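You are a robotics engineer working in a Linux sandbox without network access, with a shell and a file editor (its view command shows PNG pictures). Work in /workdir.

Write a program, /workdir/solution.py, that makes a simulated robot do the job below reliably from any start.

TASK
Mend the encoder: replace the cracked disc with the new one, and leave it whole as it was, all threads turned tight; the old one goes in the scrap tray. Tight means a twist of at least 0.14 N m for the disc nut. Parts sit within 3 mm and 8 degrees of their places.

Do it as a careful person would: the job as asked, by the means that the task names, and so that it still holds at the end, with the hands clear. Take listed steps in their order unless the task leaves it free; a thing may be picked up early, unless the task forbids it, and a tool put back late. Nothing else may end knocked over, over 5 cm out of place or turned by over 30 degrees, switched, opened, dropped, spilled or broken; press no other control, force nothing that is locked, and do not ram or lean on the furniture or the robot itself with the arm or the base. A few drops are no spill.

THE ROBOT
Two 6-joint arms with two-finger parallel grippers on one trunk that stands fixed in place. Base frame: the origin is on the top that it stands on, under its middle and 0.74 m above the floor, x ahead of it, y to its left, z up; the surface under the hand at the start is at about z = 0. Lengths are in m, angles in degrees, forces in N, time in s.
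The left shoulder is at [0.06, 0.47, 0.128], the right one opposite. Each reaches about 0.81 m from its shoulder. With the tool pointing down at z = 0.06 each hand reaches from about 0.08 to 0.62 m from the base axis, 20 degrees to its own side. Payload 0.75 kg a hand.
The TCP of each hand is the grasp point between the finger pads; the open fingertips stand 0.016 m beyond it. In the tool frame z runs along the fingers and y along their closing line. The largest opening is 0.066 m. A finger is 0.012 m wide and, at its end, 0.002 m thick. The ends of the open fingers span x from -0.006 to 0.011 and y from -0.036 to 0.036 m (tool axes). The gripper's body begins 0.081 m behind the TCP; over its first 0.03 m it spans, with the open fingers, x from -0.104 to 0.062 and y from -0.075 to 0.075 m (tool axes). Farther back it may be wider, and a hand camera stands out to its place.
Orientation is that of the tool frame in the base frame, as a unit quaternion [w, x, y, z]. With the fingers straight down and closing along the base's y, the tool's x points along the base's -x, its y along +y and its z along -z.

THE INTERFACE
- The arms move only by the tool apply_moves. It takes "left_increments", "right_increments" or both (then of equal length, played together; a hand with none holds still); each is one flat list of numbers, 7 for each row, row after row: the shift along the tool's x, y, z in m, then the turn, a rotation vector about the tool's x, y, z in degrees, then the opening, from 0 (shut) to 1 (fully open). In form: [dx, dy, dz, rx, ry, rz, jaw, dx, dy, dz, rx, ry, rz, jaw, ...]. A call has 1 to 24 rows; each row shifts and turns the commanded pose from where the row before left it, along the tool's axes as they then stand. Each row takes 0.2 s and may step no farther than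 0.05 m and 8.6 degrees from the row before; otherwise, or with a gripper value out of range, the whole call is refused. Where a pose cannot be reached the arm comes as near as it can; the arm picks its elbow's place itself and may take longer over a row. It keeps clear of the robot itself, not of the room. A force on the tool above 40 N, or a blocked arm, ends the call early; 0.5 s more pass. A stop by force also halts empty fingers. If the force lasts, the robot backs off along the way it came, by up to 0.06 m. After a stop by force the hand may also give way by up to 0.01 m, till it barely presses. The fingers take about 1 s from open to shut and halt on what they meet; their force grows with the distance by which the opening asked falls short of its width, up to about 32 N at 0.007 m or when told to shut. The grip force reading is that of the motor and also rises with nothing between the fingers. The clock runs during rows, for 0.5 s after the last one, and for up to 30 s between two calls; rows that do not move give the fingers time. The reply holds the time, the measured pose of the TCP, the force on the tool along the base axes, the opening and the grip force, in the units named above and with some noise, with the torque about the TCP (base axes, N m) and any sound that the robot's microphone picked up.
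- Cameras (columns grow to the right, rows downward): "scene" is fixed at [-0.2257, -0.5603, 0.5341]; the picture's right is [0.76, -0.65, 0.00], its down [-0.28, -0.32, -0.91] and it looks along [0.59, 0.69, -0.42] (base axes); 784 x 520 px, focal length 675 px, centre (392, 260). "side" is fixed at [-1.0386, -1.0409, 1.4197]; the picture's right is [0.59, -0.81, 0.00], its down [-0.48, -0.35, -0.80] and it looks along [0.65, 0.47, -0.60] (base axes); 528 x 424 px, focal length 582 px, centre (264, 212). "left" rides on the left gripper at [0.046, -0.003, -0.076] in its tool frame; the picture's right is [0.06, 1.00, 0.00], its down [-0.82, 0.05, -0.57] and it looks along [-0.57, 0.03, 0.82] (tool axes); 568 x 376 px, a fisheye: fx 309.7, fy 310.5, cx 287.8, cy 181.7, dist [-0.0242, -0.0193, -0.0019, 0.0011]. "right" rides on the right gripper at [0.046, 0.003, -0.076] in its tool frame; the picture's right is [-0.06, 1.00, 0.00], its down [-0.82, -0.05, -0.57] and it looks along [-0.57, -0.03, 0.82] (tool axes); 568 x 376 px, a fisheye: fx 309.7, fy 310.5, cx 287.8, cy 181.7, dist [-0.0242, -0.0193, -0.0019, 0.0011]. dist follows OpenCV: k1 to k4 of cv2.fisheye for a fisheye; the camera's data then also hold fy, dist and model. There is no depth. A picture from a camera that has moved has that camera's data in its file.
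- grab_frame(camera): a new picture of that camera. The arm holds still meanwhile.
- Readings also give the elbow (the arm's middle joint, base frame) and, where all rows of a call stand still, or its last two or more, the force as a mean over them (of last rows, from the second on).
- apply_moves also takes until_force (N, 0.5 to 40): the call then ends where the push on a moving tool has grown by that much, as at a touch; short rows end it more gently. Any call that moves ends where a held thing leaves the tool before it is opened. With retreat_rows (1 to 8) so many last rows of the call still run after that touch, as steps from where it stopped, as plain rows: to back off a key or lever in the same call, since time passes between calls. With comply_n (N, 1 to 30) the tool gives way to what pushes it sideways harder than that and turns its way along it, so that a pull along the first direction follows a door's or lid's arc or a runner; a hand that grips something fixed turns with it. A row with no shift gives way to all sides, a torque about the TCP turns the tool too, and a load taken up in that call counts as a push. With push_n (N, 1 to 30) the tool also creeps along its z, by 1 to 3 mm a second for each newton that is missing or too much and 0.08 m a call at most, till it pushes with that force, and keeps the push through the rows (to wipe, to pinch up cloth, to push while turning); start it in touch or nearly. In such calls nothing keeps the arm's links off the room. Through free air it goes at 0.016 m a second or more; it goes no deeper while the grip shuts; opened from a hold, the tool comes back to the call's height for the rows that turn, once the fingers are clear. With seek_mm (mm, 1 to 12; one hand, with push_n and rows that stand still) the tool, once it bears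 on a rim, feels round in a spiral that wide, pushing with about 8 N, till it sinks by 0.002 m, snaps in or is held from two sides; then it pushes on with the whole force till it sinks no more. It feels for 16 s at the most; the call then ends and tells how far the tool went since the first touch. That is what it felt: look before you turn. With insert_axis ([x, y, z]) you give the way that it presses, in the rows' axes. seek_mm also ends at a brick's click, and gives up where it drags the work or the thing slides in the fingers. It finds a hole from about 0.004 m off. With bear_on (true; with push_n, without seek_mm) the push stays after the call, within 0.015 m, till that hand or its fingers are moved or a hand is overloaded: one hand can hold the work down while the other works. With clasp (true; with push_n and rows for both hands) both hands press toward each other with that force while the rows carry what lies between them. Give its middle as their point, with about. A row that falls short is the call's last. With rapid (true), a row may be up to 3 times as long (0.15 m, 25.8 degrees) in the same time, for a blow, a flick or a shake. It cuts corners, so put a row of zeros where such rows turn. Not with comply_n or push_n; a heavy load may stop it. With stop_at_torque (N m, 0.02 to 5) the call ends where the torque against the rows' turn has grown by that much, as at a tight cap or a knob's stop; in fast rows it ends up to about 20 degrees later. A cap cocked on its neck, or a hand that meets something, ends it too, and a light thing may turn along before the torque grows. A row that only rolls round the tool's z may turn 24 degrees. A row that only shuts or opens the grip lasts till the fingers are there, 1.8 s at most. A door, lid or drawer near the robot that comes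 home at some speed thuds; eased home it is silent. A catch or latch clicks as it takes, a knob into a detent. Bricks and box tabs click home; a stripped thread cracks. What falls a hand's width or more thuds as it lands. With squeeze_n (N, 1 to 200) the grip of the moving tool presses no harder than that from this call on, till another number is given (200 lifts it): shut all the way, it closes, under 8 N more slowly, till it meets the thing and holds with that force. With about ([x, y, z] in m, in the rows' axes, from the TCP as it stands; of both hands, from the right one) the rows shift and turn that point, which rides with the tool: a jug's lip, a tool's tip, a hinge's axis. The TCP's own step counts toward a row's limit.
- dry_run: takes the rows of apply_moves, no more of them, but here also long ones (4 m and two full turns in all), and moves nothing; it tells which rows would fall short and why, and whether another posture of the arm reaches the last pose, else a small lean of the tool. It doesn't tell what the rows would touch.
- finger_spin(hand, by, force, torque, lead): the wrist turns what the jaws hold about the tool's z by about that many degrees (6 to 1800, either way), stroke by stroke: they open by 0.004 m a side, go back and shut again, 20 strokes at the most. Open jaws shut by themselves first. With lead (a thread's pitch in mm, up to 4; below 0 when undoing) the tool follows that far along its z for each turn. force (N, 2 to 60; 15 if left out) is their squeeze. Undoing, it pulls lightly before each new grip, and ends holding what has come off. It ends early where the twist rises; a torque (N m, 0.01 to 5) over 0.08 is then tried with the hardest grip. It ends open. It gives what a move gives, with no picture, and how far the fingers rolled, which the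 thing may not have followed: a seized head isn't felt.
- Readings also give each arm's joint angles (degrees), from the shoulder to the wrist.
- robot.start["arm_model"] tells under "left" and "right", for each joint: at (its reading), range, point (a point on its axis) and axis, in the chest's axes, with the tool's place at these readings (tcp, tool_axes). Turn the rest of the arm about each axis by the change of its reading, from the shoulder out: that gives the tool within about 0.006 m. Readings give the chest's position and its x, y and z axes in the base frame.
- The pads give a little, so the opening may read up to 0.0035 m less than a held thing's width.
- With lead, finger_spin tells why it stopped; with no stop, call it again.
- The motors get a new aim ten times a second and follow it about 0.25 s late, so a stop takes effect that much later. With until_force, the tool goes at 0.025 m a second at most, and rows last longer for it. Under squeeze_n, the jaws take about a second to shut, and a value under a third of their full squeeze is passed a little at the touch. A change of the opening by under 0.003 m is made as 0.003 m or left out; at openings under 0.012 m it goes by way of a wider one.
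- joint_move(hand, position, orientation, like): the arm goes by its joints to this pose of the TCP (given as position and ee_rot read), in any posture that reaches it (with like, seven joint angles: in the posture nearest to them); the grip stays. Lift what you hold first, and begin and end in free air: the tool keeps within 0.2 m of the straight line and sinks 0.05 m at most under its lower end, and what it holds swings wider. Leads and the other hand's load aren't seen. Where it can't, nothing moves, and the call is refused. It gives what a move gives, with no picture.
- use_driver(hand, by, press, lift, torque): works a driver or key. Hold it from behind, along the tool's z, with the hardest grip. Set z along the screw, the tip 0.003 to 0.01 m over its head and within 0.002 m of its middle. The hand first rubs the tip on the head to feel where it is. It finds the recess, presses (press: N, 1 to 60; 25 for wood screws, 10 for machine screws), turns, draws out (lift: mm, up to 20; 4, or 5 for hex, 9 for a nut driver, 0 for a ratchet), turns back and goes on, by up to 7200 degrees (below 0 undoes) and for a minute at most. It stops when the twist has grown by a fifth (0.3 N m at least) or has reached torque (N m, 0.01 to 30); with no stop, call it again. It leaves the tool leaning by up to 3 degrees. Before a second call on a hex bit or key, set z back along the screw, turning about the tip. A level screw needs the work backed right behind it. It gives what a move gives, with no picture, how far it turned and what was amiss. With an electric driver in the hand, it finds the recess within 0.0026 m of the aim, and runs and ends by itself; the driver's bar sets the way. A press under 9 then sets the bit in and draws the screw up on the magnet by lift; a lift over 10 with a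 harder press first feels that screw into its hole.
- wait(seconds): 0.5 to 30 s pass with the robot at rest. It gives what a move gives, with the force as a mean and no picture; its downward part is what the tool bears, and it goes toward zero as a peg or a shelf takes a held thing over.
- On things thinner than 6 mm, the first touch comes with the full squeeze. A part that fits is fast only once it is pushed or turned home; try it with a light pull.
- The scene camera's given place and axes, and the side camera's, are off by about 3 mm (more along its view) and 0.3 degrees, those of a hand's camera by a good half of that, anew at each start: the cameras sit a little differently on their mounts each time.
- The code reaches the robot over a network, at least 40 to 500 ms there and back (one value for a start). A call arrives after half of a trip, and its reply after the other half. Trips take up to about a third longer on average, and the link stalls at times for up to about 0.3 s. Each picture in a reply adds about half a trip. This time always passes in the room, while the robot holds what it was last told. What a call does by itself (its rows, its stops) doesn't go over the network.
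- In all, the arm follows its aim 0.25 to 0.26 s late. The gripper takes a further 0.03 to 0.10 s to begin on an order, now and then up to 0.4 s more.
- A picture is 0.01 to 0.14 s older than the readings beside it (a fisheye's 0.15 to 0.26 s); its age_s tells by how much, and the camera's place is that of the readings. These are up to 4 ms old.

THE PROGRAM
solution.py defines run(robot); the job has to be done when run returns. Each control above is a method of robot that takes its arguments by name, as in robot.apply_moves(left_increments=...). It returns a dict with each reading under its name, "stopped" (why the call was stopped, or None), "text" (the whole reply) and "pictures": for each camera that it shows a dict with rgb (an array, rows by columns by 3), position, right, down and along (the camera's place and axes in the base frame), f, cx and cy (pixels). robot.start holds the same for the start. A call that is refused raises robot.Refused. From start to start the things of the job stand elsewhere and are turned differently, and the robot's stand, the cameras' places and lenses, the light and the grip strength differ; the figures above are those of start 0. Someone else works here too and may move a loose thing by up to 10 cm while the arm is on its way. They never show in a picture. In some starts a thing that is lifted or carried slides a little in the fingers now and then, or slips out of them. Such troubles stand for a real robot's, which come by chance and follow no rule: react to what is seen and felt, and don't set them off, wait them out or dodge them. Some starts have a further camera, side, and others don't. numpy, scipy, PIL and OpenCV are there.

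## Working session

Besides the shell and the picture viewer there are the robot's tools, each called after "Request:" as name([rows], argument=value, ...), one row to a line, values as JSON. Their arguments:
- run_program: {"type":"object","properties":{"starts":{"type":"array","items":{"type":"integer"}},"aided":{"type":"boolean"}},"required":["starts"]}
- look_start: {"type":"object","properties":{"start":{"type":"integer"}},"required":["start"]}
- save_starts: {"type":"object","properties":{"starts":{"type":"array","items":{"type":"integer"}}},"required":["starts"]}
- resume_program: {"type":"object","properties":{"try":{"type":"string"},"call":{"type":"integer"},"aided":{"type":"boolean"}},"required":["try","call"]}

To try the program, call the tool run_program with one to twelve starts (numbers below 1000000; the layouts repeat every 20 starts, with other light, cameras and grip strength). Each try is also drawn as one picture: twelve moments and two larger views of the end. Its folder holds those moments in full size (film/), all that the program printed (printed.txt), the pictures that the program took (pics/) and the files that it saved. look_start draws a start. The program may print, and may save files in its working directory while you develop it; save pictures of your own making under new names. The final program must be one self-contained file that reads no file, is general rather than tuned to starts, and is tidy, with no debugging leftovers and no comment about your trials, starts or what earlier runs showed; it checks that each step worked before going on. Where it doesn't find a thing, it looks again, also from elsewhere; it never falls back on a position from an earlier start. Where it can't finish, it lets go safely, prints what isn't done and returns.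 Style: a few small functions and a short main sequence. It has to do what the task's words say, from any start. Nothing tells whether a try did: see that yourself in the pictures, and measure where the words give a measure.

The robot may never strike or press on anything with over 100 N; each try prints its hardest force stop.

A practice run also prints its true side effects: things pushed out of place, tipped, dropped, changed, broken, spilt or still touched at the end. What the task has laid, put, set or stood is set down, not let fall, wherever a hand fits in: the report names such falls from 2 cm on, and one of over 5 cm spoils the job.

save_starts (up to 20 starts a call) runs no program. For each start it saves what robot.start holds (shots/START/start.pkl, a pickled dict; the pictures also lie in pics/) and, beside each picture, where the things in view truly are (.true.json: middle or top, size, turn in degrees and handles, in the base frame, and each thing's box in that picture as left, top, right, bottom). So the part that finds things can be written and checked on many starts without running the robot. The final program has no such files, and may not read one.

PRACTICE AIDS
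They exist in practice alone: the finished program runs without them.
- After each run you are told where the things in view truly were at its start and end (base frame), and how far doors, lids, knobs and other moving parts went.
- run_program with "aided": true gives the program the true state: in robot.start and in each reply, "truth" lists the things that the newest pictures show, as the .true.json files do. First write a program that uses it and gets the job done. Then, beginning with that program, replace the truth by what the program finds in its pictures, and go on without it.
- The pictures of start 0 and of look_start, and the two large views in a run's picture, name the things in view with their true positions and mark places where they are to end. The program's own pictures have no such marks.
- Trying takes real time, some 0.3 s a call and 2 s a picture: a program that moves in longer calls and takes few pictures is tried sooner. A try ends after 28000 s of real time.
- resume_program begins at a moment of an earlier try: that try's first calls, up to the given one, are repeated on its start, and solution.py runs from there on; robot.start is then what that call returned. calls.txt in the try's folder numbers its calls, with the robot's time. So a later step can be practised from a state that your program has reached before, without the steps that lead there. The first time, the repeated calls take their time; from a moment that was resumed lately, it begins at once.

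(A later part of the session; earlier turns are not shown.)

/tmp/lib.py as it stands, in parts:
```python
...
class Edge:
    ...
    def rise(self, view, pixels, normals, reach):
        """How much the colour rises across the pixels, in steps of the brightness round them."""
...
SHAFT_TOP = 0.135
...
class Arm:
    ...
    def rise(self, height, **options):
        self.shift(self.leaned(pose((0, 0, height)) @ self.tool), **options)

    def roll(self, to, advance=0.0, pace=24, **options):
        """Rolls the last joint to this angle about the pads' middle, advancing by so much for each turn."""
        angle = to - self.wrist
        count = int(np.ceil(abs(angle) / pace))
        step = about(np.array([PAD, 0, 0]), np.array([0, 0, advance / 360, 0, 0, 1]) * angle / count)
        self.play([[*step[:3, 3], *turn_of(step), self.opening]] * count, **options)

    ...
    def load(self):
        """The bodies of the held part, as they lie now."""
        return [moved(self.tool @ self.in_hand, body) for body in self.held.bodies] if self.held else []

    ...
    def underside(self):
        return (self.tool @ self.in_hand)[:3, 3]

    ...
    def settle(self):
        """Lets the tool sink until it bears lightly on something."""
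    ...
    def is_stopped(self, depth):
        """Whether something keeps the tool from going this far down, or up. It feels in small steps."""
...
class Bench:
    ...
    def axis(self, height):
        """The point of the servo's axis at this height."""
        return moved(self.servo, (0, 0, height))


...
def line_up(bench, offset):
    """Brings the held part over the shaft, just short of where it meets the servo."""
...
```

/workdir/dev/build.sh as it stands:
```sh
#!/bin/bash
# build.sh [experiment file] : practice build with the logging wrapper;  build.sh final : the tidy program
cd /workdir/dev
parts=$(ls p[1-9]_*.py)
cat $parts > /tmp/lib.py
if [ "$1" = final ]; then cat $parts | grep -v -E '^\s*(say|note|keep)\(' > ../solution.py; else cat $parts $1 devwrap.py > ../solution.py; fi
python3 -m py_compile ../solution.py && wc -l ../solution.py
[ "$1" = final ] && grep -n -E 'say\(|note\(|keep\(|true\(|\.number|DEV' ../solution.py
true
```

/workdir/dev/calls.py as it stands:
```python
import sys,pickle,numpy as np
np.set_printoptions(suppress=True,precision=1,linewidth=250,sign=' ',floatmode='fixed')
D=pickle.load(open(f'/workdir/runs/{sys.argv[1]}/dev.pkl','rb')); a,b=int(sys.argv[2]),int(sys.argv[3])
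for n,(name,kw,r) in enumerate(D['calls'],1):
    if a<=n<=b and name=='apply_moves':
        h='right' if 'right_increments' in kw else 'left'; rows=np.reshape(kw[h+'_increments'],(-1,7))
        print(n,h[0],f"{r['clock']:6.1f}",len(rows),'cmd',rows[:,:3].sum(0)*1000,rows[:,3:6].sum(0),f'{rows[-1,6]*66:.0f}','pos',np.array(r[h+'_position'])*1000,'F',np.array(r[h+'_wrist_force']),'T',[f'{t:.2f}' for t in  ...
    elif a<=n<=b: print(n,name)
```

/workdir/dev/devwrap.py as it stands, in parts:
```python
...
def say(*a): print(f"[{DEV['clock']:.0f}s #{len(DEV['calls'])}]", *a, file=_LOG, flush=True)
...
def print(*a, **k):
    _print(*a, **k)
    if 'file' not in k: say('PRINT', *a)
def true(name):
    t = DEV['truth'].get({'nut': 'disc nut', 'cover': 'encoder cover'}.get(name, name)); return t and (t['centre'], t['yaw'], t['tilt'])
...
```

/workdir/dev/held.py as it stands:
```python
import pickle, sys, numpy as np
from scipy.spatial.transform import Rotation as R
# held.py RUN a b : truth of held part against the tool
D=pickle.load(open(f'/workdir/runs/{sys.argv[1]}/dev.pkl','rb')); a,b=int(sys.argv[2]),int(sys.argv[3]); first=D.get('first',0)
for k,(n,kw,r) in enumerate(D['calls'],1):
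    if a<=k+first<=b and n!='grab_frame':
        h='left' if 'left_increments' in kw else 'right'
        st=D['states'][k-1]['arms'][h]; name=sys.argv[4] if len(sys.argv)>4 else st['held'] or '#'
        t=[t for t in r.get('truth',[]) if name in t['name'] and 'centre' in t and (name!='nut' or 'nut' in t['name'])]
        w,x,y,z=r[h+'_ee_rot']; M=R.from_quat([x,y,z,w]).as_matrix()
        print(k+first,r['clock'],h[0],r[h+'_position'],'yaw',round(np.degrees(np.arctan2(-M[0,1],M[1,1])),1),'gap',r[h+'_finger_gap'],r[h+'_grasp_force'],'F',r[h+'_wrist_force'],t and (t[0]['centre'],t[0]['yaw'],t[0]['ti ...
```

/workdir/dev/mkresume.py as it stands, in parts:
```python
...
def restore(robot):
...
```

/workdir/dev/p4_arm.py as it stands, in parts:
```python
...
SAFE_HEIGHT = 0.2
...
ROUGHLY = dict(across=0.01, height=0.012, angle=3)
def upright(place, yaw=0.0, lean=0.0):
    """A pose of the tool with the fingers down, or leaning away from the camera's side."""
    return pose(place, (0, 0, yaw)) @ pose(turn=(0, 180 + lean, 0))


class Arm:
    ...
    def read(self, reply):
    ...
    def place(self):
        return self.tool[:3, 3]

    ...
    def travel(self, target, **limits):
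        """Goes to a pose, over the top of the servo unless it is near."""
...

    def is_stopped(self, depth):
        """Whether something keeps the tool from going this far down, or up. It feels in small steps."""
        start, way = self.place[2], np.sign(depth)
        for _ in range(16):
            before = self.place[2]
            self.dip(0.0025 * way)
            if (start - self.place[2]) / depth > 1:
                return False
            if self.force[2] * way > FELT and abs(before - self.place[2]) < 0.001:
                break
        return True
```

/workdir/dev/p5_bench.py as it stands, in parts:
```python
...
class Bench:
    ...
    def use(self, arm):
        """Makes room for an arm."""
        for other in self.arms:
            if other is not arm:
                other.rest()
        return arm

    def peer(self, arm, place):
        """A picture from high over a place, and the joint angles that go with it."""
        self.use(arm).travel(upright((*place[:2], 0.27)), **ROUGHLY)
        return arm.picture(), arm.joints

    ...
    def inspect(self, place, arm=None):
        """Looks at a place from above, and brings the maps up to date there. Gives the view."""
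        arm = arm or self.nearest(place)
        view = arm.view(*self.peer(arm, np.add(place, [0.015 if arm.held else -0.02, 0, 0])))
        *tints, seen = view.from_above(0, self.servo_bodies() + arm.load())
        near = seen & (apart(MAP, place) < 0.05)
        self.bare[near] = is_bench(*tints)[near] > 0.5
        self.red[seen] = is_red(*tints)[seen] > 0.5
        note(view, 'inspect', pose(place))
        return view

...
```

```bash
cd /workdir/dev; python3 calls.py 033_start310 166 216 | cut -c1-200; grep -h -E "lowered|pressed" ../runs/02[89]*/log.txt ../runs/03[13]*/log.txt | grep -A1 -E "lowered.* 1(2[4-9]|3[0-9])\." | grep -B1 pressed | cut -c1-160
```

```text
166 grab_frame
167 l  296.9 4 cmd [ 0.4 -0.7  9.7] [-1.1  0.5  0.1] 0 pos [ 277.6   78.8  153.5] F [-4.2  7.4 -2.4] T 0.00 gap 17.0 q6 65.3 {} 
168 l  298.4 4 cmd [ 0.2 -0.4  5.0] [-0.6  0.3  0.0] 0 pos [ 277.7   77.9  148.9] F [-1.3  4.7  0.1] T -0.01 gap 17.0 q6 65.4 {} 
169 l  300.0 4 cmd [ 0.2 -0.4  4.8] [-0.6  0.3  0.0] 0 pos [ 277.6   77.5  146.1] F [-1.4  2.8  1.8] T 0.01 gap 17.0 q6 65.4 {} 
170 l  301.7 5 cmd [ 0.0  0.0  0.0] [ 0.0  0.0  0.0] 0 pos [ 278.6   76.2  142.7] F [ 0.3 -1.2 14.0] T 0.01 gap 17.0 q6 65.4 {'push_n': 3} 
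171 l  303.4 5 cmd [ 0.0  0.0  0.0] [ 0.0  0.0  0.0] 0 pos [ 278.6   76.5  142.4] F [-1.5  3.1  3.5] T -0.01 gap 17.0 q6 65.4 {'push_n': 3} 
172 l  305.2 5 cmd [ 0.0  0.0  0.0] [ 0.0  0.0  0.0] 0 pos [ 278.6   76.6  142.2] F [-1.2  3.6  8.2] T -0.01 gap 17.0 q6 65.4 {'push_n': 3} 
173 l  306.5 3 cmd [ 0.0  0.0  0.0] [ 0.0  0.0  0.0] 0 pos [ 278.7   77.1  142.2] F [-1.2  4.8  2.3] T 0.00 gap 17.0 q6 65.4 {'push_n': 1} 
174 l  309.1 9 cmd [ -2.4   0.9 -33.8] [ 0.0 -0.1 -0.4] 0 pos [ 277.5   77.5  168.5] F [-3.7  6.6 -4.9] T 0.00 gap 17.0 q6 65.3 {} 
175 l  310.6 4 cmd [ 0.9  3.7 -7.3] [ 3.4 -0.9 -0.6] 0 pos [ 276.7   77.5  168.2] F [  4.7 -10.9   1.5] T 0.01 gap 17.0 q6 65.4 {} 
176 grab_frame
177 l  312.8 5 cmd [-0.5 -0.1 19.1] [-0.6  0.3 -0.0] 0 pos [ 278.0   78.7  157.0] F [ 3.3 -6.2  1.6] T 0.04 gap 17.0 q6 65.4 {} 
178 grab_frame
179 l  314.8 4 cmd [ 0.4 -0.6  9.4] [-1.1  0.5  0.1] 0 pos [ 278.2   78.9  155.2] F [-1.4  1.7  0.6] T -0.01 gap 17.0 q6 65.4 {} 
180 l  316.3 4 cmd [ 0.1 -0.2  2.5] [-0.3  0.1  0.0] 0 pos [ 278.2   79.0  152.9] F [-3.0  5.2 -1.0] T 0.04 gap 17.0 q6 65.4 {} 
181 l  317.9 4 cmd [ 0.1 -0.2  2.5] [-0.3  0.1  0.0] 0 pos [ 278.5   79.0  151.2] F [-2.5  3.4  0.6] T 0.01 gap 17.0 q6 65.4 {} 
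182 l  319.4 4 cmd [ 0.1 -0.2  2.5] [-0.3  0.1  0.0] 0 pos [ 278.4   79.0  147.3] F [-3.6  6.7 -0.8] T 0.00 gap 17.0 q6 65.4 {} 
183 l  321.0 4 cmd [ 0.1 -0.2  2.5] [-0.3  0.1  0.0] 0 pos [ 278.8   78.6  143.2] F [-3.9  8.4 -2.6] T 0.00 gap 17.0 q6 65.4 {} 
184 l  322.8 5 cmd [ 0.0  0.0  0.0] [ 0.0  0.0  0.0] 0 pos [ 279.5   76.8  142.6] F [ 0.4 -1.2 16.1] T 0.00 gap 17.0 q6 65.4 {'push_n': 3} 
185 l  324.1 3 cmd [ 0.0  0.0  0.0] [ 0.0  0.0  0.0] 0 pos [ 279.1   78.1  142.6] F [-2.9  6.7 -2.1] T 0.02 gap 17.0 q6 65.4 {'push_n': 1} 
186 l  326.7 9 cmd [ -1.5   1.5 -31.9] [-0.2  0.0 -0.3] 0 pos [ 278.2   79.0  166.7] F [-4.2  5.0 -5.0] T 0.03 gap 17.0 q6 65.4 {} 
187 l  328.2 4 cmd [ 2.2  2.2 -7.6] [ 2.8 -2.0  0.2] 0 pos [ 277.3   78.6  169.0] F [ 5.2 -8.2  1.4] T 0.00 gap 17.0 q6 65.8 {} 
188 grab_frame
189 l  330.4 5 cmd [-1.5 -0.9 20.0] [-0.2  0.1 -0.1] 0 pos [ 279.8   77.2  159.4] F [ 2.3 -6.3  2.9] T 0.05 gap 17.0 q6 65.8 {} 
190 l  331.9 4 cmd [ 0.5  1.2  3.1] [-0.3  0.1  0.0] 0 pos [ 279.4   78.3  154.4] F [ 3.1 -6.3  3.3] T -0.02 gap 17.0 q6 65.8 {} 
191 l  333.4 4 cmd [-0.7 -0.6 -3.7] [ 0.1 -0.0 -0.1] 0 pos [ 279.0   79.6  154.6] F [-1.9  3.0 -3.5] T 0.04 gap 17.0 q6 65.7 {} 
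192 l  335.0 4 cmd [-0.6 -1.1 -2.8] [ 0.3 -0.1 -0.0] 0 pos [ 279.4   78.8  158.6] F [-3.1  6.6 -3.9] T 0.01 gap 17.0 q6 65.7 {} 
193 grab_frame
194 l  337.1 4 cmd [ 0.5 -0.6 10.0] [-1.2  0.5  0.1] 0 pos [ 280.4   78.2  157.0] F [-3.5  4.8 -0.2] T -0.02 gap 17.0 q6 65.8 {} 
195 l  338.6 4 cmd [ 0.1 -0.2  2.5] [-0.3  0.1  0.0] 0 pos [ 280.8   78.2  154.6] F [-1.5  4.4  0.9] T 0.01 gap 17.0 q6 65.9 {} 
196 l  340.1 4 cmd [ 0.1 -0.2  2.7] [-0.3  0.1  0.0] 0 pos [ 280.6   78.4  150.7] F [-4.1  8.5 -2.9] T 0.01 gap 17.0 q6 65.8 {} 
197 l  341.7 4 cmd [ 0.2 -0.2  3.8] [-0.4  0.2  0.0] 0 pos [ 280.9   78.0  150.2] F [-2.1  2.9  1.5] T -0.01 gap 17.0 q6 65.8 {} 
198 l  343.2 4 cmd [ 0.1 -0.2  2.5] [-0.3  0.1  0.0] 0 pos [ 280.3   77.8  146.1] F [-4.9  4.6 -1.2] T -0.01 gap 17.0 q6 65.8 {} 
199 l  344.9 5 cmd [ 0.0  0.0  0.0] [ 0.0  0.0  0.0] 0 pos [ 279.9   77.0  143.0] F [-3.1  1.4 12.3] T 0.02 gap 17.0 q6 65.8 {'push_n': 3} 
200 l  346.6 5 cmd [ 0.0  0.0  0.0] [ 0.0  0.0  0.0] 0 pos [ 279.8   77.0  142.9] F [-3.5  4.1  5.2] T -0.02 gap 17.0 q6 65.8 {'push_n': 3} 
201 l  348.4 5 cmd [ 0.0  0.0  0.0] [ 0.0  0.0  0.0] 0 pos [ 279.8   77.0  142.8] F [-3.4  2.7  8.1] T 0.01 gap 17.0 q6 65.8 {'push_n': 3} 
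202 l  349.7 3 cmd [ 0.0  0.0  0.0] [ 0.0  0.0  0.0] 0 pos [ 279.7   77.1  142.8] F [-5.0  6.1  2.1] T -0.02 gap 17.0 q6 65.8 {'push_n': 1} 
203 l  352.1 8 cmd [ -2.5   0.5 -34.2] [ 0.2 -0.2 -0.4] 0 pos [ 281.5   78.2  166.5] F [-1.0  2.2 -2.7] T -0.01 gap 17.0 q6 65.6 {} 
204 l  353.6 4 cmd [ 4.4  3.3 -7.7] [ 2.9 -1.6  0.4] 0 pos [ 279.5   77.9  170.6] F [  6.0 -10.2   1.9] T 0.00 gap 17.0 q6 65.7 {} 
205 grab_frame
206 l  355.8 5 cmd [ 5.2 -0.5 21.1] [-1.0  0.5  0.7] 0 pos [ 276.3   78.2  155.4] F [ 4.0 -6.6  1.5] T 0.03 gap 17.0 q6 65.9 {} 
207 grab_frame
208 l  357.9 4 cmd [ 0.5 -0.6  9.7] [-1.1  0.5  0.1] 0 pos [ 275.8   77.9  154.3] F [ 1.5 -0.9  2.9] T 0.00 gap 17.0 q6 66.0 {} 
209 l  359.4 4 cmd [ 0.1 -0.2  2.5] [-0.3  0.1  0.0] 0 pos [ 275.6   78.0  152.3] F [ 0.2  1.2  1.4] T 0.01 gap 17.0 q6 66.0 {} 
210 l  360.9 4 cmd [ 0.1 -0.2  2.5] [-0.3  0.1  0.0] 0 pos [ 275.5   78.1  150.4] F [ 0.0 -1.7  3.2] T 0.03 gap 17.0 q6 66.0 {} 
211 l  362.5 4 cmd [ 0.1 -0.2  2.5] [-0.3  0.1  0.0] 0 pos [ 275.4   78.2  150.0] F [ 0.2  0.2  8.5] T -0.02 gap 17.0 q6 66.0 {} 
212 l  364.2 5 cmd [ 0.0  0.0  0.0] [ 0.0  0.0  0.0] 0 pos [ 275.4   78.1  150.1] F [-0.9  1.9  6.5] T 0.02 gap 17.0 q6 66.0 {'push_n': 3} 
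213 l  366.0 5 cmd [ 0.0  0.0  0.0] [ 0.0  0.0  0.0] 0 pos [ 275.4   78.1  150.1] F [-1.5  3.0  4.0] T -0.01 gap 17.0 q6 66.0 {'push_n': 3} 
214 l  367.7 5 cmd [ 0.0  0.0  0.0] [ 0.0  0.0  0.0] 0 pos [ 275.4   78.0  150.0] F [-0.3  1.8  7.3] T -0.04 gap 17.0 q6 66.0 {'push_n': 3} 
215 l  369.0 3 cmd [ 0.0  0.0  0.0] [ 0.0  0.0  0.0] 0 pos [ 275.4   78.0  150.0] F [-0.9  3.0  3.6] T -0.04 gap 17.0 q6 66.0 {'push_n': 1} 
216 l  371.4 8 cmd [ -1.7   1.1 -25.2] [ 0.3 -0.2 -0.3] 0 pos [ 273.2   79.5  165.2] F [-3.2  7.0 -3.9] T 0.03 gap 17.0 q6 66.0 {} 
[374s #178] lowered [  0.42   1.44 129.79] [-2.9  7.4 -1.6] ([0.225, 0.031, 0.138], -107.0, 1)
[386s #184] pressed [  1.02   0.04 112.17] [0.1 0.  4. ] ([0.225, 0.03, 0.12], -107.0, 1)
--
[298s #153] lowered [ -0.6    0.01 128.74] [-1.3  6.  -0.6] ([0.273, 0.08, 0.136], 0.0, 1)
[305s #157] pressed [  0.87  -0.42 123.29] [-1.4  1.2  2.2] ([0.275, 0.08, 0.131], 0.0, 1)
[320s #166] lowered [ -0.65  -0.14 127.82] [-2.   5.4 -0.8] ([0.274, 0.08, 0.135], 0.0, 2)
[332s #173] pressed [  0.51   0.17 112.82] [-0.7  2.4  0.6] ([0.275, 0.08, 0.12], 0.0, 1)
--
[303s #174] lowered [ -0.5    0.88 125.93] [ 0.6 -2.7  1.8] ([0.224, -0.019, 0.133], -59.0, 2)
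[308s #177] pressed [  0.14   0.36 124.52] [-2.8 -9.5 -0.1] ([0.225, -0.019, 0.132], -59.0, 2)
[328s #192] lowered [ -0.83   0.11 127.73] [1.2 3.5 2. ] ([0.224, -0.019, 0.134], -59.0, 2)
[338s #198] pressed [  0.02  -0.25 113.63] [-0.3 -2.5  1.7] ([0.225, -0.02, 0.12], -59.0, 2)
--
[295s #179] lowered [ -0.08   1.8  128.86] [-1.3  3.3 -1. ] ([0.274, 0.031, 0.136], 79.0, 2)
[304s #185] pressed [  0.66   0.83 112.32] [-1.5  1.2  3.8] ([0.275, 0.03, 0.12], 79.0, 2)
--
[337s #181] lowered [  1.04  -0.45 129.53] [-2.2 -3.9 -1.4] ([0.225, -0.07, 0.136], -95.0, 1)
[353s #190] pressed [  1.15  -0.15 113.11] [-2.6 -2.5  3.3] ([0.225, -0.07, 0.12], -95.0, 0)
--
[328s #188] lowered [  1.19  -0.21 127.57] [-3.1 -6.7 -2.2] ([0.225, -0.07, 0.135], -88.0, 2)
[335s #193] pressed [  1.52   0.63 124.57] [-2.6 -6.   1.4] ([0.226, -0.069, 0.132], -87.0, 3)
[348s #202] lowered [ -0.35  -0.03 129.51] [-1.1 -3.4  0. ] ([0.224, -0.07, 0.137], -87.0, 2)
[359s #209] pressed [  0.42  -0.09 112.39] [ 0.1 -2.8  4.1] ([0.225, -0.07, 0.12], -87.0, 2)
--
[310s #189] lowered [  0.5   -1.67 129.42] [-1.5 -3.2 -1.2] ([0.275, -0.071, 0.137], -35.0, 2)
[316s #193] pressed [  0.55  -0.7  112.63] [-2.1 -3.1 -2.8] ([0.275, -0.07, 0.12], -35.0, 1)
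--
[304s #181] lowered [ -0.63   0.16 126.09] [-0.8 -2.7  1.4] ([0.274, -0.07, 0.132], -65.0, 2)
[314s #187] pressed [ -0.06  -0.75 113.73] [-0.9 -1.7  2.9] ([0.275, -0.07, 0.12], -65.0, 2)
--
[337s #193] lowered [  0.91   1.46 124.89] [ -6.1 -11.1   0.1] ([0.276, -0.019, 0.132], -80.0, 3)
[343s #197] pressed [  0.82   1.33 124.7 ] [-4.3 -9.5  1.3] ([0.276, -0.019, 0.132], -80.0, 3)
[361s #210] lowered [ -0.75   0.41 128.82] [-2.9 -5.  -0.8] ([0.274, -0.019, 0.136], -80.0, 2)
[371s #216] pressed [ -0.01   0.09 113.05] [ 0.8 -0.2  6. ] ([0.275, -0.02, 0.12], -79.0, 2)
--
[333s #195] lowered [ -0.67   0.09 125.6 ] [-0.3 -3.3  3.8] ([0.274, -0.07, 0.132], -115.0, 2)
[343s #201] pressed [  0.19  -0.17 113.33] [-1.9 -1.7  1.4] ([0.275, -0.07, 0.12], -114.0, 2)
--
[280s #164] lowered [ -0.56  -0.66 127.02] [-5.1  8.8 -2.1] ([0.274, 0.029, 0.134], -21.0, 1)
[293s #172] pressed [  0.75  -0.18 113.5 ] [-1.   4.2  4.5] ([0.275, 0.03, 0.12], -21.0, 1)
--
[318s #198] lowered [  0.71  -1.51 128.99] [-2.4 -4.7  1.1] ([0.275, -0.021, 0.137], -97.0, 2)
[327s #204] pressed [  0.94   0.03 112.31] [-3.1 -5.2  1.8] ([0.275, -0.02, 0.12], -98.0, 2)
--
[301s #184] lowered [ -1.    -0.14 125.61] [-2.2  7.8 -1.7] ([0.223, 0.03, 0.133], -72.0, 2)
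[313s #192] pressed [  1.05  -0.32 112.46] [0.4 1.3 5.1] ([0.225, 0.03, 0.12], -72.0, 2)
--
[294s #174] lowered [ -0.55  -0.3  129.07] [-3.3  7.9 -2.3] ([0.224, 0.03, 0.137], -106.0, 1)
[302s #179] pressed [  0.68  -1.1  123.82] [-1.1  4.3  2.3] ([0.225, 0.029, 0.132], -106.0, 1)
[321s #193] lowered [ -0.47   1.62 125.24] [-3.3  8.  -2.1] ([0.224, 0.031, 0.133], -106.0, 2)
[330s #199] pressed [  0.69  -0.1  112.24] [-0.5  0.1  8.5] ([0.225, 0.03, 0.12], -106.0, 1)
--
[285s #155] lowered [ -0.12  -0.49 128.99] [-2.5  4.5  0.4] ([0.274, 0.03, 0.136], -23.0, 1)
[298s #163] pressed [  0.4    0.02 112.78] [-2.8  7.  -0.7] ([0.275, 0.03, 0.12], -23.0, 0)
--
[319s #189] lowered [ -0.03  -0.69 126.62] [-2.1  4.9 -1.2] ([0.224, 0.029, 0.134], -106.0, 1)
[326s #194] pressed [  1.04  -0.49 112.04] [-1.2  5.3 -0.8] ([0.225, 0.03, 0.12], -106.0, 1)
--
[300s #169] lowered [ -0.44  -0.42 129.15] [-1.4  2.8  1.8] ([0.274, 0.079, 0.136], -49.0, 2)
[306s #173] pressed [  0.75  -0.78 125.26] [-1.2  4.8  2.3] ([0.275, 0.079, 0.132], -48.0, 2)
[321s #183] lowered [  0.51   0.65 126.48] [-3.9  8.4 -2.6] ([0.275, 0.08, 0.133], -48.0, 1)
[324s #185] pressed [  0.87   0.14 125.88] [-2.9  6.7 -2.1] ([0.275, 0.08, 0.132], -48.0, 1)
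[343s #198] lowered [  2.46  -0.52 129.31] [-4.9  4.6 -1.2] ([0.277, 0.079, 0.136], -47.0, 1)
[350s #202] pressed [  1.85  -1.18 126.08] [-5.   6.1  2.1] ([0.276, 0.079, 0.133], -47.0, 1)
[362s #211] lowered [ -2.64   0.06 132.6 ] [0.2 0.2 8.5] ([0.272, 0.08, 0.14], -48.0, 2)
[369s #215] pressed [ -2.59  -0.12 132.58] [-0.9  3.   3.6] ([0.272, 0.08, 0.14], -48.0, 2)
```

```bash
cd /workdir/dev; cut -c1-260 mkresume.py; ls e*.py; cat e20.py | head -30
```

```text
import sys,pickle,base64,zlib,subprocess
run,call,exp=sys.argv[1],int(sys.argv[2]),sys.argv[3]
D=pickle.load(open(f'/workdir/runs/{run}/dev.pkl','rb'))
call-=D.get('first',0)
maps={k:(v.astype('float16') if k=='clearance' else v) for k,v in D['maps'].items()}
blob=base64.b64encode(zlib.compress(pickle.dumps((D['states'][call],maps)),9)).decode()
open('/workdir/dev/_resume.py','w').write(f'''
import base64, zlib, pickle
def restore(robot):
    state, maps = pickle.loads(zlib.decompress(base64.b64decode({blob!r})))
    DEV['first'] = {int(sys.argv[2])}
    b = Bench(robot); keep(b)
    b.servo = state['servo']; b.bare, b.clearance = maps['bare'], maps['clearance'].astype(float)
    things = {{t.name: t for t in b.parts}}
    for n, v in state['things'].items(): things[n].place, things[n].fitted, things[n].level, things[n].lost = v[:4]
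    b.red = maps['red']; b.barred = maps.get('barred', b.barred)
    for a in b.arms:
        for k, v in state['arms'][a.hand].items(): setattr(a, k, v)
        a.held = a.held and things[a.held]
        if a.hand == state['worker']: b.worker = a
    return b
'''+open('/workdir/dev/'+exp).read())
subprocess.run(['/workdir/dev/build.sh','_resume.py'])
e1.py
e10.py
e11.py
e12.py
e13.py
e14.py
e15.py
e16.py
e17.py
e18.py
e19.py
e2.py
e20.py
e21.py
e3.py
e4.py
e5.py
e6.py
e7.py
e8.py
e9.py
def run(robot):
    b = restore(robot); arm = b.worker; cover=b.cover
    def rep(tag): say(tag, (arm.underside()-b.axis(0))*1000, 'F',arm.force, 'gap %.1f'%(arm.gap*1000), true('cover'))
    rep('start')
    for f in (10, 13, 16, 20, 24, 28):
        arm.hold(10, push_n=f); rep(f'push {f}')
    for k in range(14):
        arm.dip(-0.0025); rep('up')
```

```bash
cd /workdir/dev; cat > e22.py <<'E'
def run(robot):
    b = restore(robot); arm = b.worker; part = b.new
    def rep(tag): print(tag, (arm.underside()-b.axis(0))*1000, 'F',arm.force, 'gap %.1f'%(arm.gap*1000), true('new disc'))
    for k in range(7):
        rep('settled')
        if arm.underside()[2] > part.seat + .0035:
            home = arm.wrist
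            for to in (20, -20, 0):
                arm.roll(home + to, pace=5, push_n=3); rep('   wiggle')
            arm.settle(); rep('   after')
        arm.rise(SHAFT_TOP + 0.015 - arm.underside()[2], speed=0.008)
        line_up(b, 0)
        arm.is_stopped(arm.underside()[2] - part.mouth + 0.005)
        arm.settle()
E
python3 mkresume.py 033_start310 173 e22.py
```

```text
1346 ../solution.py
```

Request:
resume_program(try="033_start310", call=173, aided=true)

```text
start 310: the program ran to its end; ended at 520 s after 136 calls; force stops 0; side effects: en disc is still touched; picture: runs/034_start310/film.png
truly, at the start (base frame, m): new disc middle [0.156, -0.011, 0.011], turned -78.0 degrees; encoder cover middle [0.275, 0.08, 0.123], turned -90.0 degrees; scrap top [0.285, 0.31, 0.004], turned -90.0 degrees; scrap tray middle [0.285, 0.31, 0.01], turned -90.0 degrees; calculator middle [0.605, 0.55, 0.01], turned -99.0 degrees
truly, at the end (base frame, m): new disc middle [0.275, 0.08, 0.12], turned -46.0 degrees; disc nut middle [0.093, 0.164, 0.007], turned 91.0 degrees; encoder cover middle [0.201, 0.201, 0.023], turned -59.0 degrees; cracked disc middle [0.307, 0.309, 0.011], turned -90.0 degrees; scrap top [0.285, 0.31, 0.004], turned -90.0 degrees; spares tray middle [0.156, -0.012, 0.01], turned -78.0 degrees; leaflet middle [0.508, -0.012, 0.133], turned -74.0 degrees; scrap tray middle [0.285, 0.31, 0.01], turned -90.0 degrees
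settled [  0.66  -0.88 125.46] F [-2.7  4.4  2.6] gap 17.0 ([0.275, 0.079, 0.132], -48.0, 2)
   wiggle [  0.57  -0.58 121.19] F [0.  0.8 3.8] gap 17.0 ([0.275, 0.079, 0.128], -68.0, 2)
   wiggle [  0.77   0.25 114.3 ] F [-1.2  1.4  4.8] gap 17.0 ([0.275, 0.08, 0.121], -29.0, 2)
   wiggle [  0.79  -0.14 113.53] F [-1.2  2.8  6.1] gap 17.0 ([0.275, 0.08, 0.12], -47.0, 1)
   after [  0.8   -0.11 113.53] F [-2.7  6.7  0.6] gap 17.0 ([0.275, 0.08, 0.12], -47.0, 1)
settled [  1.08  -0.02 113.61] F [-4.   5.4 -0.9] gap 17.0 ([0.275, 0.08, 0.12], -47.0, 1)
settled [  1.04  -0.14 113.49] F [-3.6  3.8  1.3] gap 17.0 ([0.275, 0.08, 0.12], -47.0, 1)
settled [  0.5   -0.04 113.56] F [-2.2  4.8 -0.4] gap 16.6 ([0.275, 0.08, 0.12], -47.0, 1)
settled [  0.54  -0.04 113.94] F [0.4 0.7 4.8] gap 16.6 ([0.275, 0.08, 0.12], -47.0, 1)
settled [  0.99   0.15 113.25] F [-0.7  0.8  2.9] gap 16.6 ([0.275, 0.08, 0.12], -47.0, 1)
settled [  0.79   0.52 113.57] F [-0.7  0.8  3.4] gap 16.6 ([0.275, 0.08, 0.12], -47.0, 1)
```

```bash
cd /workdir/dev; cat > slides.py <<'E'
import pickle, sys, glob, numpy as np
from scipy.spatial.transform import Rotation as R
np.set_printoptions(suppress=True,precision=1)
tot={}
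for f in sorted(glob.glob('/workdir/runs/*/dev.pkl')):
    run=f.split('/')[-2]
    if int(run[:3])<int(sys.argv[1]): continue
    try: D=pickle.load(open(f,'rb'))
    except Exception as e: continue
    if 'states' not in D: continue
    prev={}
    for k,(n,kw,r) in enumerate(D['calls'],1):
        if n!='apply_moves' or k-1 not in D['states']: continue
        h='left' if 'left_increments' in kw else 'right'
        name=D['states'][k-1]['arms'][h]['held']
        if not name: prev.pop(h,None); continue
        t=[t for t in r.get('truth') or [] if name in t['name'] and 'centre' in t]
        if not t: continue
        w,x,y,z=r[h+'_ee_rot']; M=R.from_quat([x,y,z,w]).as_matrix()
        off=(np.array(t[0]['centre'])-r[h+'_position'])*1000
        p=np.array(r[h+'_position'])
        if h in prev:
            tot[name]=tot.get(name,0)+r['clock']-prev[h][2]
            far=np.linalg.norm(p-prev[h][1])
            d=off-prev[h][0]
            if abs(d[2])>2.5+far*18 or abs(t[0]['tilt']-prev[h][3])>6: print(run,k,name,d,f'far {far*1000:.0f} z {p[2]:.3f} tilt',prev[h][3],t[0]['tilt'],'gap',r[h+'_finger_gap'],{a:b for a,b in kw.items() if 'incr' not in a})
        prev[h]=(off,p,r['clock'],t[0]['tilt'])
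print(tot)
E
python3 slides.py 20
```

```text
024_start0 117 cracked disc [ 2.  -0.  -1.3] far 167 z 0.270 tilt 1 8 gap 0.0168 {}
026_start1 120 cracked disc [-0.4  3.9  1.1] far 176 z 0.277 tilt 0 19 gap 0.017 {}
026_start1 122 cracked disc [-0.1 -3.7 -1. ] far 85 z 0.193 tilt 19 5 gap 0.017 {}
026_start11 116 cracked disc [-2.5  3.2 -0.5] far 164 z 0.273 tilt 1 15 gap 0.017 {}
026_start11 118 cracked disc [-0.6 -3.4 -0.4] far 71 z 0.203 tilt 15 3 gap 0.017 {}
026_start16 115 cracked disc [1.5 4.1 1.5] far 164 z 0.268 tilt 1 20 gap 0.017 {}
026_start16 117 cracked disc [-1.  -5.1 -1.5] far 244 z 0.025 tilt 20 1 gap 0.017 {}
028_start11 118 cracked disc [-2.6  4.6 -0.6] far 163 z 0.275 tilt 1 15 gap 0.017 {}
028_start11 120 cracked disc [-0.6 -5.5  0.3] far 76 z 0.200 tilt 15 2 gap 0.017 {}
028_start11 155 cracked disc [ 5.7  1.5 -1.4] far 192 z 0.271 tilt 1 30 gap 0.0163 {}
028_start11 157 cracked disc [-6.1  2.   0.5] far 71 z 0.200 tilt 30 0 gap 0.0163 {}
029_start12 113 cracked disc [0.3 3.2 1.4] far 157 z 0.266 tilt 1 20 gap 0.017 {}
029_start12 115 cracked disc [-0.5 -2.4 -1.1] far 74 z 0.193 tilt 20 9 gap 0.0168 {}
029_start12 116 cracked disc [-0.4 -1.9 -0.4] far 168 z 0.026 tilt 9 1 gap 0.0168 {}
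029_start17 117 cracked disc [0.7 1.5 4. ] far 157 z 0.266 tilt 1 15 gap 0.0169 {}
029_start17 119 cracked disc [-1.2 -1.9 -2. ] far 76 z 0.191 tilt 15 3 gap 0.0169 {}
029_start18 121 cracked disc [0.7 2.8 0.5] far 165 z 0.269 tilt 1 14 gap 0.017 {}
029_start18 123 cracked disc [-2.4 -0.8  1.4] far 240 z 0.030 tilt 14 1 gap 0.017 {}
029_start19 132 cracked disc [-0.4  4.1 -1.5] far 162 z 0.271 tilt 2 9 gap 0.0169 {}
029_start19 134 cracked disc [ 1.3 -4.   0.4] far 76 z 0.197 tilt 9 1 gap 0.0169 {}
029_start2 120 cracked disc [-2.9  0.8  3. ] far 175 z 0.266 tilt 1 10 gap 0.0168 {}
029_start2 122 cracked disc [-1.2  1.2 -1.7] far 241 z 0.025 tilt 10 1 gap 0.0168 {}
029_start4 135 cracked disc [-0.8  5.   1.4] far 178 z 0.287 tilt 0 19 gap 0.0169 {}
029_start4 138 cracked disc [ 0.4 -2.6 -1.4] far 70 z 0.203 tilt 18 6 gap 0.0169 {}
029_start5 92 nut [ 0.3  0.1 -7. ] far 5 z 0.155 tilt 1 0 gap 0.0204 {}
029_start5 94 nut [ -0.2   0.2 -23.6] far 5 z 0.178 tilt 1 0 gap 0.0 {}
029_start5 139 cracked disc [ 1.4 -0.3  2.2] far 166 z 0.263 tilt 1 9 gap 0.017 {}
029_start5 141 cracked disc [-1.2 -0.8 -0.5] far 76 z 0.188 tilt 9 0 gap 0.017 {}
029_start7 124 cracked disc [ 2.4  3.9 -3.1] far 157 z 0.283 tilt 1 18 gap 0.017 {}
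029_start7 126 cracked disc [ 0.5 -4.2  0.7] far 76 z 0.209 tilt 18 9 gap 0.017 {}
029_start7 127 cracked disc [ 1.1 -4.   1.1] far 167 z 0.042 tilt 9 1 gap 0.017 {}
029_start8 168 new disc [ 0.5 -0.8 -1.8] far 146 z 0.188 tilt 1 10 gap 0.0164 {}
029_start8 169 new disc [-1.4  0.3  0.8] far 147 z 0.199 tilt 10 1 gap 0.0164 {}
031_start243 162 new disc [ 0.8 -1.7 -1.3] far 171 z 0.203 tilt 1 8 gap 0.0165 {}
031_start243 163 new disc [-2.2 -0.7  0.2] far 148 z 0.202 tilt 8 1 gap 0.0165 {}
031_start286 93 nut [ 0.5 -0.4 -3.3] far 22 z 0.205 tilt 1 2 gap 0.0204 {}
031_start310 103 nut [ -0.3   0.8 -11.2] far 19 z 0.173 tilt 1 2 gap 0.0204 {}
031_start310 136 nut [ 2.2 -2.4  0.9] far 83 z 0.183 tilt 2 10 gap 0.0204 {}
031_start310 140 nut [  -8.9    1.8 -239.7] far 265 z 0.268 tilt 6 0 gap 0.0 {}
032_start13 160 nut [-0.2 -0.1  0.1] far 5 z 0.204 tilt 1 48 gap 0.0205 {}
032_start13 185 nut [ 1.  -4.9 -3.6] far 159 z 0.280 tilt 47 29 gap 0.0205 {}
032_start13 189 nut [-5.6 -1.4 -1.6] far 70 z 0.204 tilt 29 1 gap 0.0205 {}
032_start17 184 cracked disc [ 2.9  3.6 -1.8] far 160 z 0.276 tilt 4 29 gap 0.0167 {}
032_start17 186 cracked disc [-0.7  6.2  4.2] far 73 z 0.205 tilt 29 1 gap 0.0167 {}
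032_start17 227 cracked disc [ 4.4  1.8 -4.2] far 183 z 0.276 tilt 6 31 gap 0.0165 {}
032_start17 229 cracked disc [-1.8  5.   5. ] far 74 z 0.203 tilt 31 1 gap 0.0165 {}
032_start17 253 cracked disc [2.  2.3 6.4] far 294 z 0.189 tilt 0 27 gap 0.0165 {}
032_start8 126 nut [ 4.8 10.3 -0.4] far 90 z 0.260 tilt 3 29 gap 0.0209 {}
032_start8 128 nut [-8.3 -4.2  4.8] far 71 z 0.190 tilt 29 2 gap 0.0209 {}
032_start8 180 nut [5.4 8.8 0.2] far 88 z 0.259 tilt 2 28 gap 0.0203 {}
032_start8 182 nut [-8.5 -3.4  3.2] far 70 z 0.191 tilt 28 3 gap 0.0203 {}
032_start8 243 cracked disc [ 4.4  0.2 -5.2] far 237 z 0.264 tilt 0 30 gap 0.0166 {}
032_start8 245 cracked disc [ -2.6 -11.2   1.2] far 72 z 0.194 tilt 30 1 gap 0.0166 {}
032_start8 285 cracked disc [ 4.5  0.7 -4. ] far 250 z 0.262 tilt 0 30 gap 0.0166 {}
032_start8 287 cracked disc [ -3.3 -10.2   0. ] far 75 z 0.190 tilt 30 0 gap 0.0166 {}
033_start243 175 new disc [ 1.  -1.5 -0.6] far 169 z 0.201 tilt 1 8 gap 0.0165 {}
033_start243 224 nut [ 2.8 -0.9  3.3] far 4 z 0.148 tilt 0 0 gap 0.0205 {'stop_at_torque': 0.08}
033_start286 102 nut [-491.1 -117.7 -741. ] far 215 z 0.062 tilt 1 42 gap 0.0 {}
{'nut': 2427.400000000003, 'cover': 1054.3999999999985, 'cracked disc': 907.8999999999992, 'new disc': 1221.299999999996}
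```

```bash
cd /workdir/dev; python3 held.py 031_start310 94 112 nut | cut -c1-220; echo; python3 held.py 031_start286 84 104 nut | cut -c1-220; ls ../runs | grep -E "start(5|286|310)$"; sed -n '85,115p' ../runs/030_start310/calls.txt | tr '\n' ';'; ls ../runs/030_start310/pics | head -60 | tr '\n' ' '
```

```text
94 167.1 l [0.276, 0.0798, 0.148] yaw 102.2 gap 0.0363 0.0 F [-1.5, 3.1, -0.7] ([0.275, 0.08, 0.139], -154.0, 0, array([-1.,  0., -9.]))  
95 170.6 l [0.2763, 0.0778, 0.1473] yaw 133.3 gap 0.0363 0.0 F [2.4, -5.4, 3.4] ([0.275, 0.08, 0.139], -154.0, 0, array([-1.,  2., -8.]))  
96 171.7 l [0.2773, 0.0783, 0.147] yaw 132.7 gap 0.0204 31.4 F [2.3, -1.6, 1.3] ([0.275, 0.08, 0.139], -154.0, 0, array([-2.,  2., -8.]))  
97 175.4 l [0.2767, 0.0783, 0.1478] yaw 102.0 gap 0.0204 31.2 F [1.7, -2.9, 4.7] ([0.275, 0.08, 0.14], 175.0, 2, array([-2.,  2., -8.]))  
98 177.1 l [0.2768, 0.0783, 0.1478] yaw 102.2 gap 0.0204 31.2 F [4.6, -6.7, 1.3] ([0.275, 0.08, 0.14], 175.0, 2, array([-2.,  2., -8.]))  
99 178.6 l [0.2768, 0.0784, 0.148] yaw 102.2 gap 0.0204 30.7 F [2.5, -2.4, 0.2] ([0.275, 0.08, 0.14], 175.0, 2, array([-2.,  2., -8.]))  
100 180.2 l [0.2767, 0.0784, 0.1483] yaw 102.2 gap 0.0204 31.5 F [6.5, -10.8, 0.8] ([0.275, 0.08, 0.14], 175.0, 2, array([-2.,  2., -8.]))  
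101 181.7 l [0.2766, 0.0786, 0.1504] yaw 102.2 gap 0.0204 31.0 F [4.1, -8.0, -0.7] ([0.274, 0.08, 0.142], 175.0, 2, array([-3.,  1., -8.]))  
102 183.2 l [0.2762, 0.0786, 0.1535] yaw 102.3 gap 0.0204 31.2 F [5.3, -10.0, 1.1] ([0.274, 0.08, 0.145], 175.0, 1, array([-2.,  1., -9.]))  
103 185.6 l [0.2755, 0.0798, 0.1727] yaw 102.5 gap 0.0204 30.9 F [-3.6, 6.5, -4.5] ([0.273, 0.082, 0.153], 175.0, 2, array([ -3.,   2., -20.]))  
104 187.4 l [0.2769, 0.0783, 0.1777] yaw 3.2 gap 0.0204 30.9 F [-4.9, 8.8, -3.3] ([0.274, 0.08, 0.158], 76.0, 2, array([ -3.,   2., -20.]))  
105 189.1 l [0.2771, 0.0784, 0.2019] yaw 3.1 gap 0.0204 30.6 F [-3.6, 7.9, -5.7] ([0.275, 0.08, 0.182], 76.0, 2, array([ -2.,   2., -20.]))  
106 191.6 l [0.2287, 0.2121, 0.2773] yaw 3.1 gap 0.0204 31.2 F [3.8, -7.5, 3.3] ([0.225, 0.213, 0.257], 75.0, 3, array([ -4.,   1., -20.]))  
108 195.1 l [0.4287, 0.2775, 0.2654] yaw 3.0 gap 0.0204 31.2 F [-8.6, 4.9, -6.0] ([0.427, 0.277, 0.245], 75.0, 3, array([ -2.,  -1., -20.]))  
110 198.7 l [0.4181, 0.2749, 0.0286] yaw 1.5 gap 0.0204 31.2 F [1.8, -1.1, 2.7] ([0.418, 0.275, 0.008], 75.0, 2, array([ -0.,   0., -21.]))  
111 200.4 l [0.4184, 0.2747, 0.0278] yaw 1.5 gap 0.0204 30.9 F [0.7, 0.6, 8.9] ([0.418, 0.275, 0.007], 76.0, 2, array([ -0.,   0., -21.]))  
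112 201.7 l [0.4177, 0.2752, 0.028] yaw 1.5 gap 0.0204 31.5 F [-0.7, 0.7, 2.8] ([0.417, 0.276, 0.007], 76.0, 2, array([ -1.,   1., -21.]))  

84 159.4 l [0.2751, 0.035, 0.1513] yaw 132.6 gap 0.0364 0.0 F [-1.3, 5.1, -2.8] ([0.275, 0.03, 0.139], -153.0, 0, array([ -0.,  -5., -12.]))  
85 160.8 l [0.2749, 0.0349, 0.1515] yaw 132.6 gap 0.0204 30.9 F [-1.5, 5.0, -1.2] ([0.275, 0.03, 0.139], -153.0, 0, array([  0.,  -5., -12.]))  
86 164.3 l [0.2757, 0.0349, 0.1524] yaw 101.1 gap 0.0204 30.8 F [3.8, -6.4, 5.5] ([0.275, 0.03, 0.14], 176.0, 1, array([ -1.,  -5., -12.]))  
87 165.9 l [0.2757, 0.0349, 0.1526] yaw 101.6 gap 0.0204 31.4 F [1.9, -4.6, -1.5] ([0.275, 0.03, 0.14], 176.0, 1, array([ -1.,  -5., -13.]))  
88 167.4 l [0.2756, 0.0349, 0.1549] yaw 101.6 gap 0.0204 30.6 F [4.8, -11.0, 0.4] ([0.275, 0.03, 0.142], 176.0, 1, array([ -1.,  -5., -13.]))  
89 168.9 l [0.2752, 0.0353, 0.155] yaw 101.6 gap 0.0204 31.3 F [1.7, -1.4, -3.3] ([0.275, 0.03, 0.142], 176.0, 1, array([ -0.,  -5., -13.]))  
90 170.5 l [0.2751, 0.0355, 0.1594] yaw 101.6 gap 0.0204 30.5 F [3.9, -6.5, -0.4] ([0.275, 0.03, 0.147], 176.0, 1, array([ -0.,  -5., -12.]))  
91 173.0 l [0.2748, 0.0359, 0.1764] yaw 101.6 gap 0.0204 31.2 F [-1.6, 1.9, -4.1] ([0.275, 0.031, 0.164], 176.0, 1, array([  0.,  -5., -12.]))  
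92 174.7 l [0.2757, 0.0341, 0.1828] yaw -0.2 gap 0.0204 31.0 F [-4.6, 5.3, -3.7] ([0.274, 0.03, 0.168], 75.0, 1, array([ -2.,  -4., -15.]))  
93 176.5 l [0.2762, 0.0345, 0.2051] yaw -0.8 gap 0.0204 30.6 F [-2.2, 3.1, -3.6] ([0.275, 0.03, 0.187], 75.0, 2, array([ -1.,  -5., -18.]))  
94 179.2 l [0.1153, 0.1037, 0.2784] yaw -0.5 gap 0.0204 30.7 F [1.3, -8.3, 2.7] ([0.114, 0.099, 0.261], 75.0, 1, array([ -1.,  -5., -17.]))  
96 182.1 l [0.1022, 0.1032, 0.2069] yaw 29.8 gap 0.0204 31.4 F [1.8, -5.9, 2.9] ([0.101, 0.098, 0.19], 105.0, 0, array([ -1.,  -5., -17.]))  
97 184.9 l [0.1046, 0.0976, 0.0391] yaw 30.7 gap 0.0204 30.6 F [1.0, -1.3, 3.0] ([0.102, 0.092, 0.022], 105.0, 1, array([ -3.,  -6., -17.]))  
98 186.7 l [0.1043, 0.0975, 0.0323] yaw 30.7 gap 0.0204 30.9 F [-0.3, -0.3, 3.0] ([0.101, 0.091, 0.015], 105.0, 1, array([ -3.,  -7., -17.]))  
99 188.4 l [0.1045, 0.0972, 0.0251] yaw 30.7 gap 0.0204 30.4 F [-0.5, -1.0, 2.7] ([0.101, 0.091, 0.008], 105.0, 1, array([ -3.,  -6., -17.]))  
100 190.2 l [0.1043, 0.0972, 0.0241] yaw 30.7 gap 0.0204 30.6 F [0.5, 2.3, 6.3] ([0.101, 0.091, 0.007], 105.0, 1, array([ -3.,  -6., -17.]))  
101 191.9 l [0.1043, 0.0972, 0.0241] yaw 30.7 gap 0.0204 31.1 F [-0.8, -0.1, 7.8] ([0.101, 0.091, 0.007], 105.0, 1, array([ -3.,  -6., -17.]))  
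102 193.3 l [0.1043, 0.0972, 0.0241] yaw 30.7 gap 0.0204 30.6 F [-0.8, 0.6, 3.1] ([0.101, 0.091, 0.007], 105.0, 1, array([ -3.,  -6., -17.]))  
103 194.4 l [0.1041, 0.0992, 0.0241] yaw 30.7 gap 0.0364 0.0 F [-1.1, 3.5, 0.2] ([0.101, 0.091, 0.007], 105.0, 0, array([ -3.,  -8., -17.]))  
104 196.8 l [0.1039, 0.1001, 0.0605] yaw 30.7 gap 0.0364 0.0 F [1.5, -0.8, -4.9] ([0.101, 0.091, 0.007], 105.0, 0, array([ -3.,  -9., -54.]))  
029_start5
030_start286
030_start310
031_start286
031_start310
033_start286
033_start310
034_start310
85 155.0 s apply_moves;86 156.3 s apply_moves;87 159.8 s apply_moves;88 161.3 s apply_moves;89 162.8 s apply_moves;90 164.3 s apply_moves;91 165.8 s apply_moves;92 168.2 s apply_moves;93 169.9 s apply_moves;94 171.5 s apply_moves;95 174.1 s apply_moves;96 174.3 s grab_frame;97 176.9 s apply_moves;98 179.6 s apply_moves;99 181.3 s apply_moves;100 183.0 s apply_moves;101 184.7 s apply_moves;102 186.4 s apply_moves;103 187.8 s apply_moves;104 188.8 s apply_moves;105 191.2 s apply_moves;106 192.6 s apply_moves;107 194.8 s apply_moves;108 197.1 s apply_moves;109 199.0 s apply_moves;110 199.2 s grab_frame;111 201.4 s apply_moves;112 201.7 s grab_frame;113 204.1 s apply_moves;114 205.6 s apply_moves;115 207.6 s apply_moves;000_left.json 000_left.png 000_right.json 000_right.png 000_scene.json 000_scene.png 000_side.json 000_side.png 004_right.json 004_right.png 006_right.json 006_right.png 009_right.json 009_right.png 011_right.json 011_right.png 016_left.json 016_left.png 019_left.json 019_left.png 021_left.json 021_left.png 024_left.json 024_left.png 028_left.json 028_left.png 033_left.json 033_left.png 040_left.json 040_left.png 058_left.json 058_left.png 061_left.json 061_left.png 121_left.json 121_left.png 138_left.json 138_left.png 140_left.json 140_left.png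 148_left.json 148_left.png 161_left.json 161_left.png 164_left.json 164_left.png 168_left.json 168_left.png 177_left.json 177_left.png 184_left.json 184_left.png 203_left.json 203_left.png 209_left.json 209_left.png 211_left.json 211_left.png 217_left.json 217_left.png 
```

```bash
cd /workdir/dev; python3 - <<'E'
import re
s=open('p4_arm.py').read()
s=s.replace('''    def is_stopped(self, depth):''','''    def wiggle(self):
        """Turns the tool to and fro under a light push, which frees a part that binds."""
        home = self.wrist
        for angle in (20, -20, 0):
            self.roll(home + angle, pace=5, push_n=3)
        self.settle()

    def is_stopped(self, depth):''')
open('p4_arm.py','w').write(s)
s=open('p5_bench.py').read()
s=s.replace('''        """A picture from high over a place, and the joint angles that go with it."""
        self.use(arm).travel(upright((*place[:2], 0.27)), **ROUGHLY)''','''        """A picture from over a place, and the joint angles that go with it. A hand with a load stays low."""
        self.use(arm).travel(upright((*place[:2], SAFE_HEIGHT if arm.held else 0.27)), **ROUGHLY)''')
s=s.replace("[0.015 if arm.held else -0.02, 0, 0]","[0.025 if arm.held else -0.02, 0, 0]")
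open('p5_bench.py','w').write(s)
s=open('p6_job.py').read()
s=s.replace('''        arm.settle()
        say('pressed', (arm.underside() - bench.axis(0)) * 1000, arm.force, true(part.name))
        return arm.underside()[2] < part.seat + 0.0035
''','''        for press in (arm.settle, arm.wiggle, arm.wiggle):
            press()
            say('pressed', (arm.underside() - bench.axis(0)) * 1000, arm.force, true(part.name))
            if arm.underside()[2] < part.seat + 0.0035:
                return True
        return False
''')
open('p6_job.py','w').write(s)
E
./build.sh; grep -n "servo [0-9]" ../runs/033_start243/log.txt | tail -12 | cut -c1-150
```

```text
1327 ../solution.py
34:[200s #117]    servo 22 [1. 1. 1.] [235.21  28.09 130.36] [ 0.   -0.06 -1.7 ]
35:[202s #119]    servo 23 [1. 1. 1.] [235.43  27.79 129.72] [-0.01  0.06 -1.52]
53:[304s #178]    servo 31 [1. 1. 1.] [235.17  27.8  130.3 ] [-0.06 -0.25 -1.6 ]
56:[307s #181]    servo 32 [1.   0.99 1.  ] [234.8   27.9  130.15] [ 0.    0.14 -1.56]
61:[330s #197]    servo 33 [0.99 1.   1.  ] [235.23  27.98 129.65] [ 0.02  0.19 -1.63]
69:[356s #212]    servo 36 [1. 1. 1.] [234.8   28.29 130.09] [ 0.11 -0.17 -1.49]
72:[362s #217]    servo 37 [1. 1. 1.] [235.35  27.56 130.06] [-0.04  0.08 -1.74]
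75:[364s #219]    servo 38 [1.   0.99 1.  ] [235.34  28.05 129.75] [-0.01 -0.06 -1.48]
99:[506s #287]    servo 41 [0.98 1.   1.  ] [234.59  28.6  129.99] [ 0.01 -0.14 -1.49]
102:[510s #290]    servo 42 [1. 1. 1.] [235.85  26.94 130.06] [-0.12  0.33 -1.68]
105:[513s #293]    servo 43 [1. 1. 1.] [235.2   27.98 130.1 ] [ 0.07 -0.08 -1.63]
110:[527s #302]    servo 44 [1.   0.99 1.   1.  ] [234.49  28.39 130.46] [ 0.04  0.09 -1.55]
```

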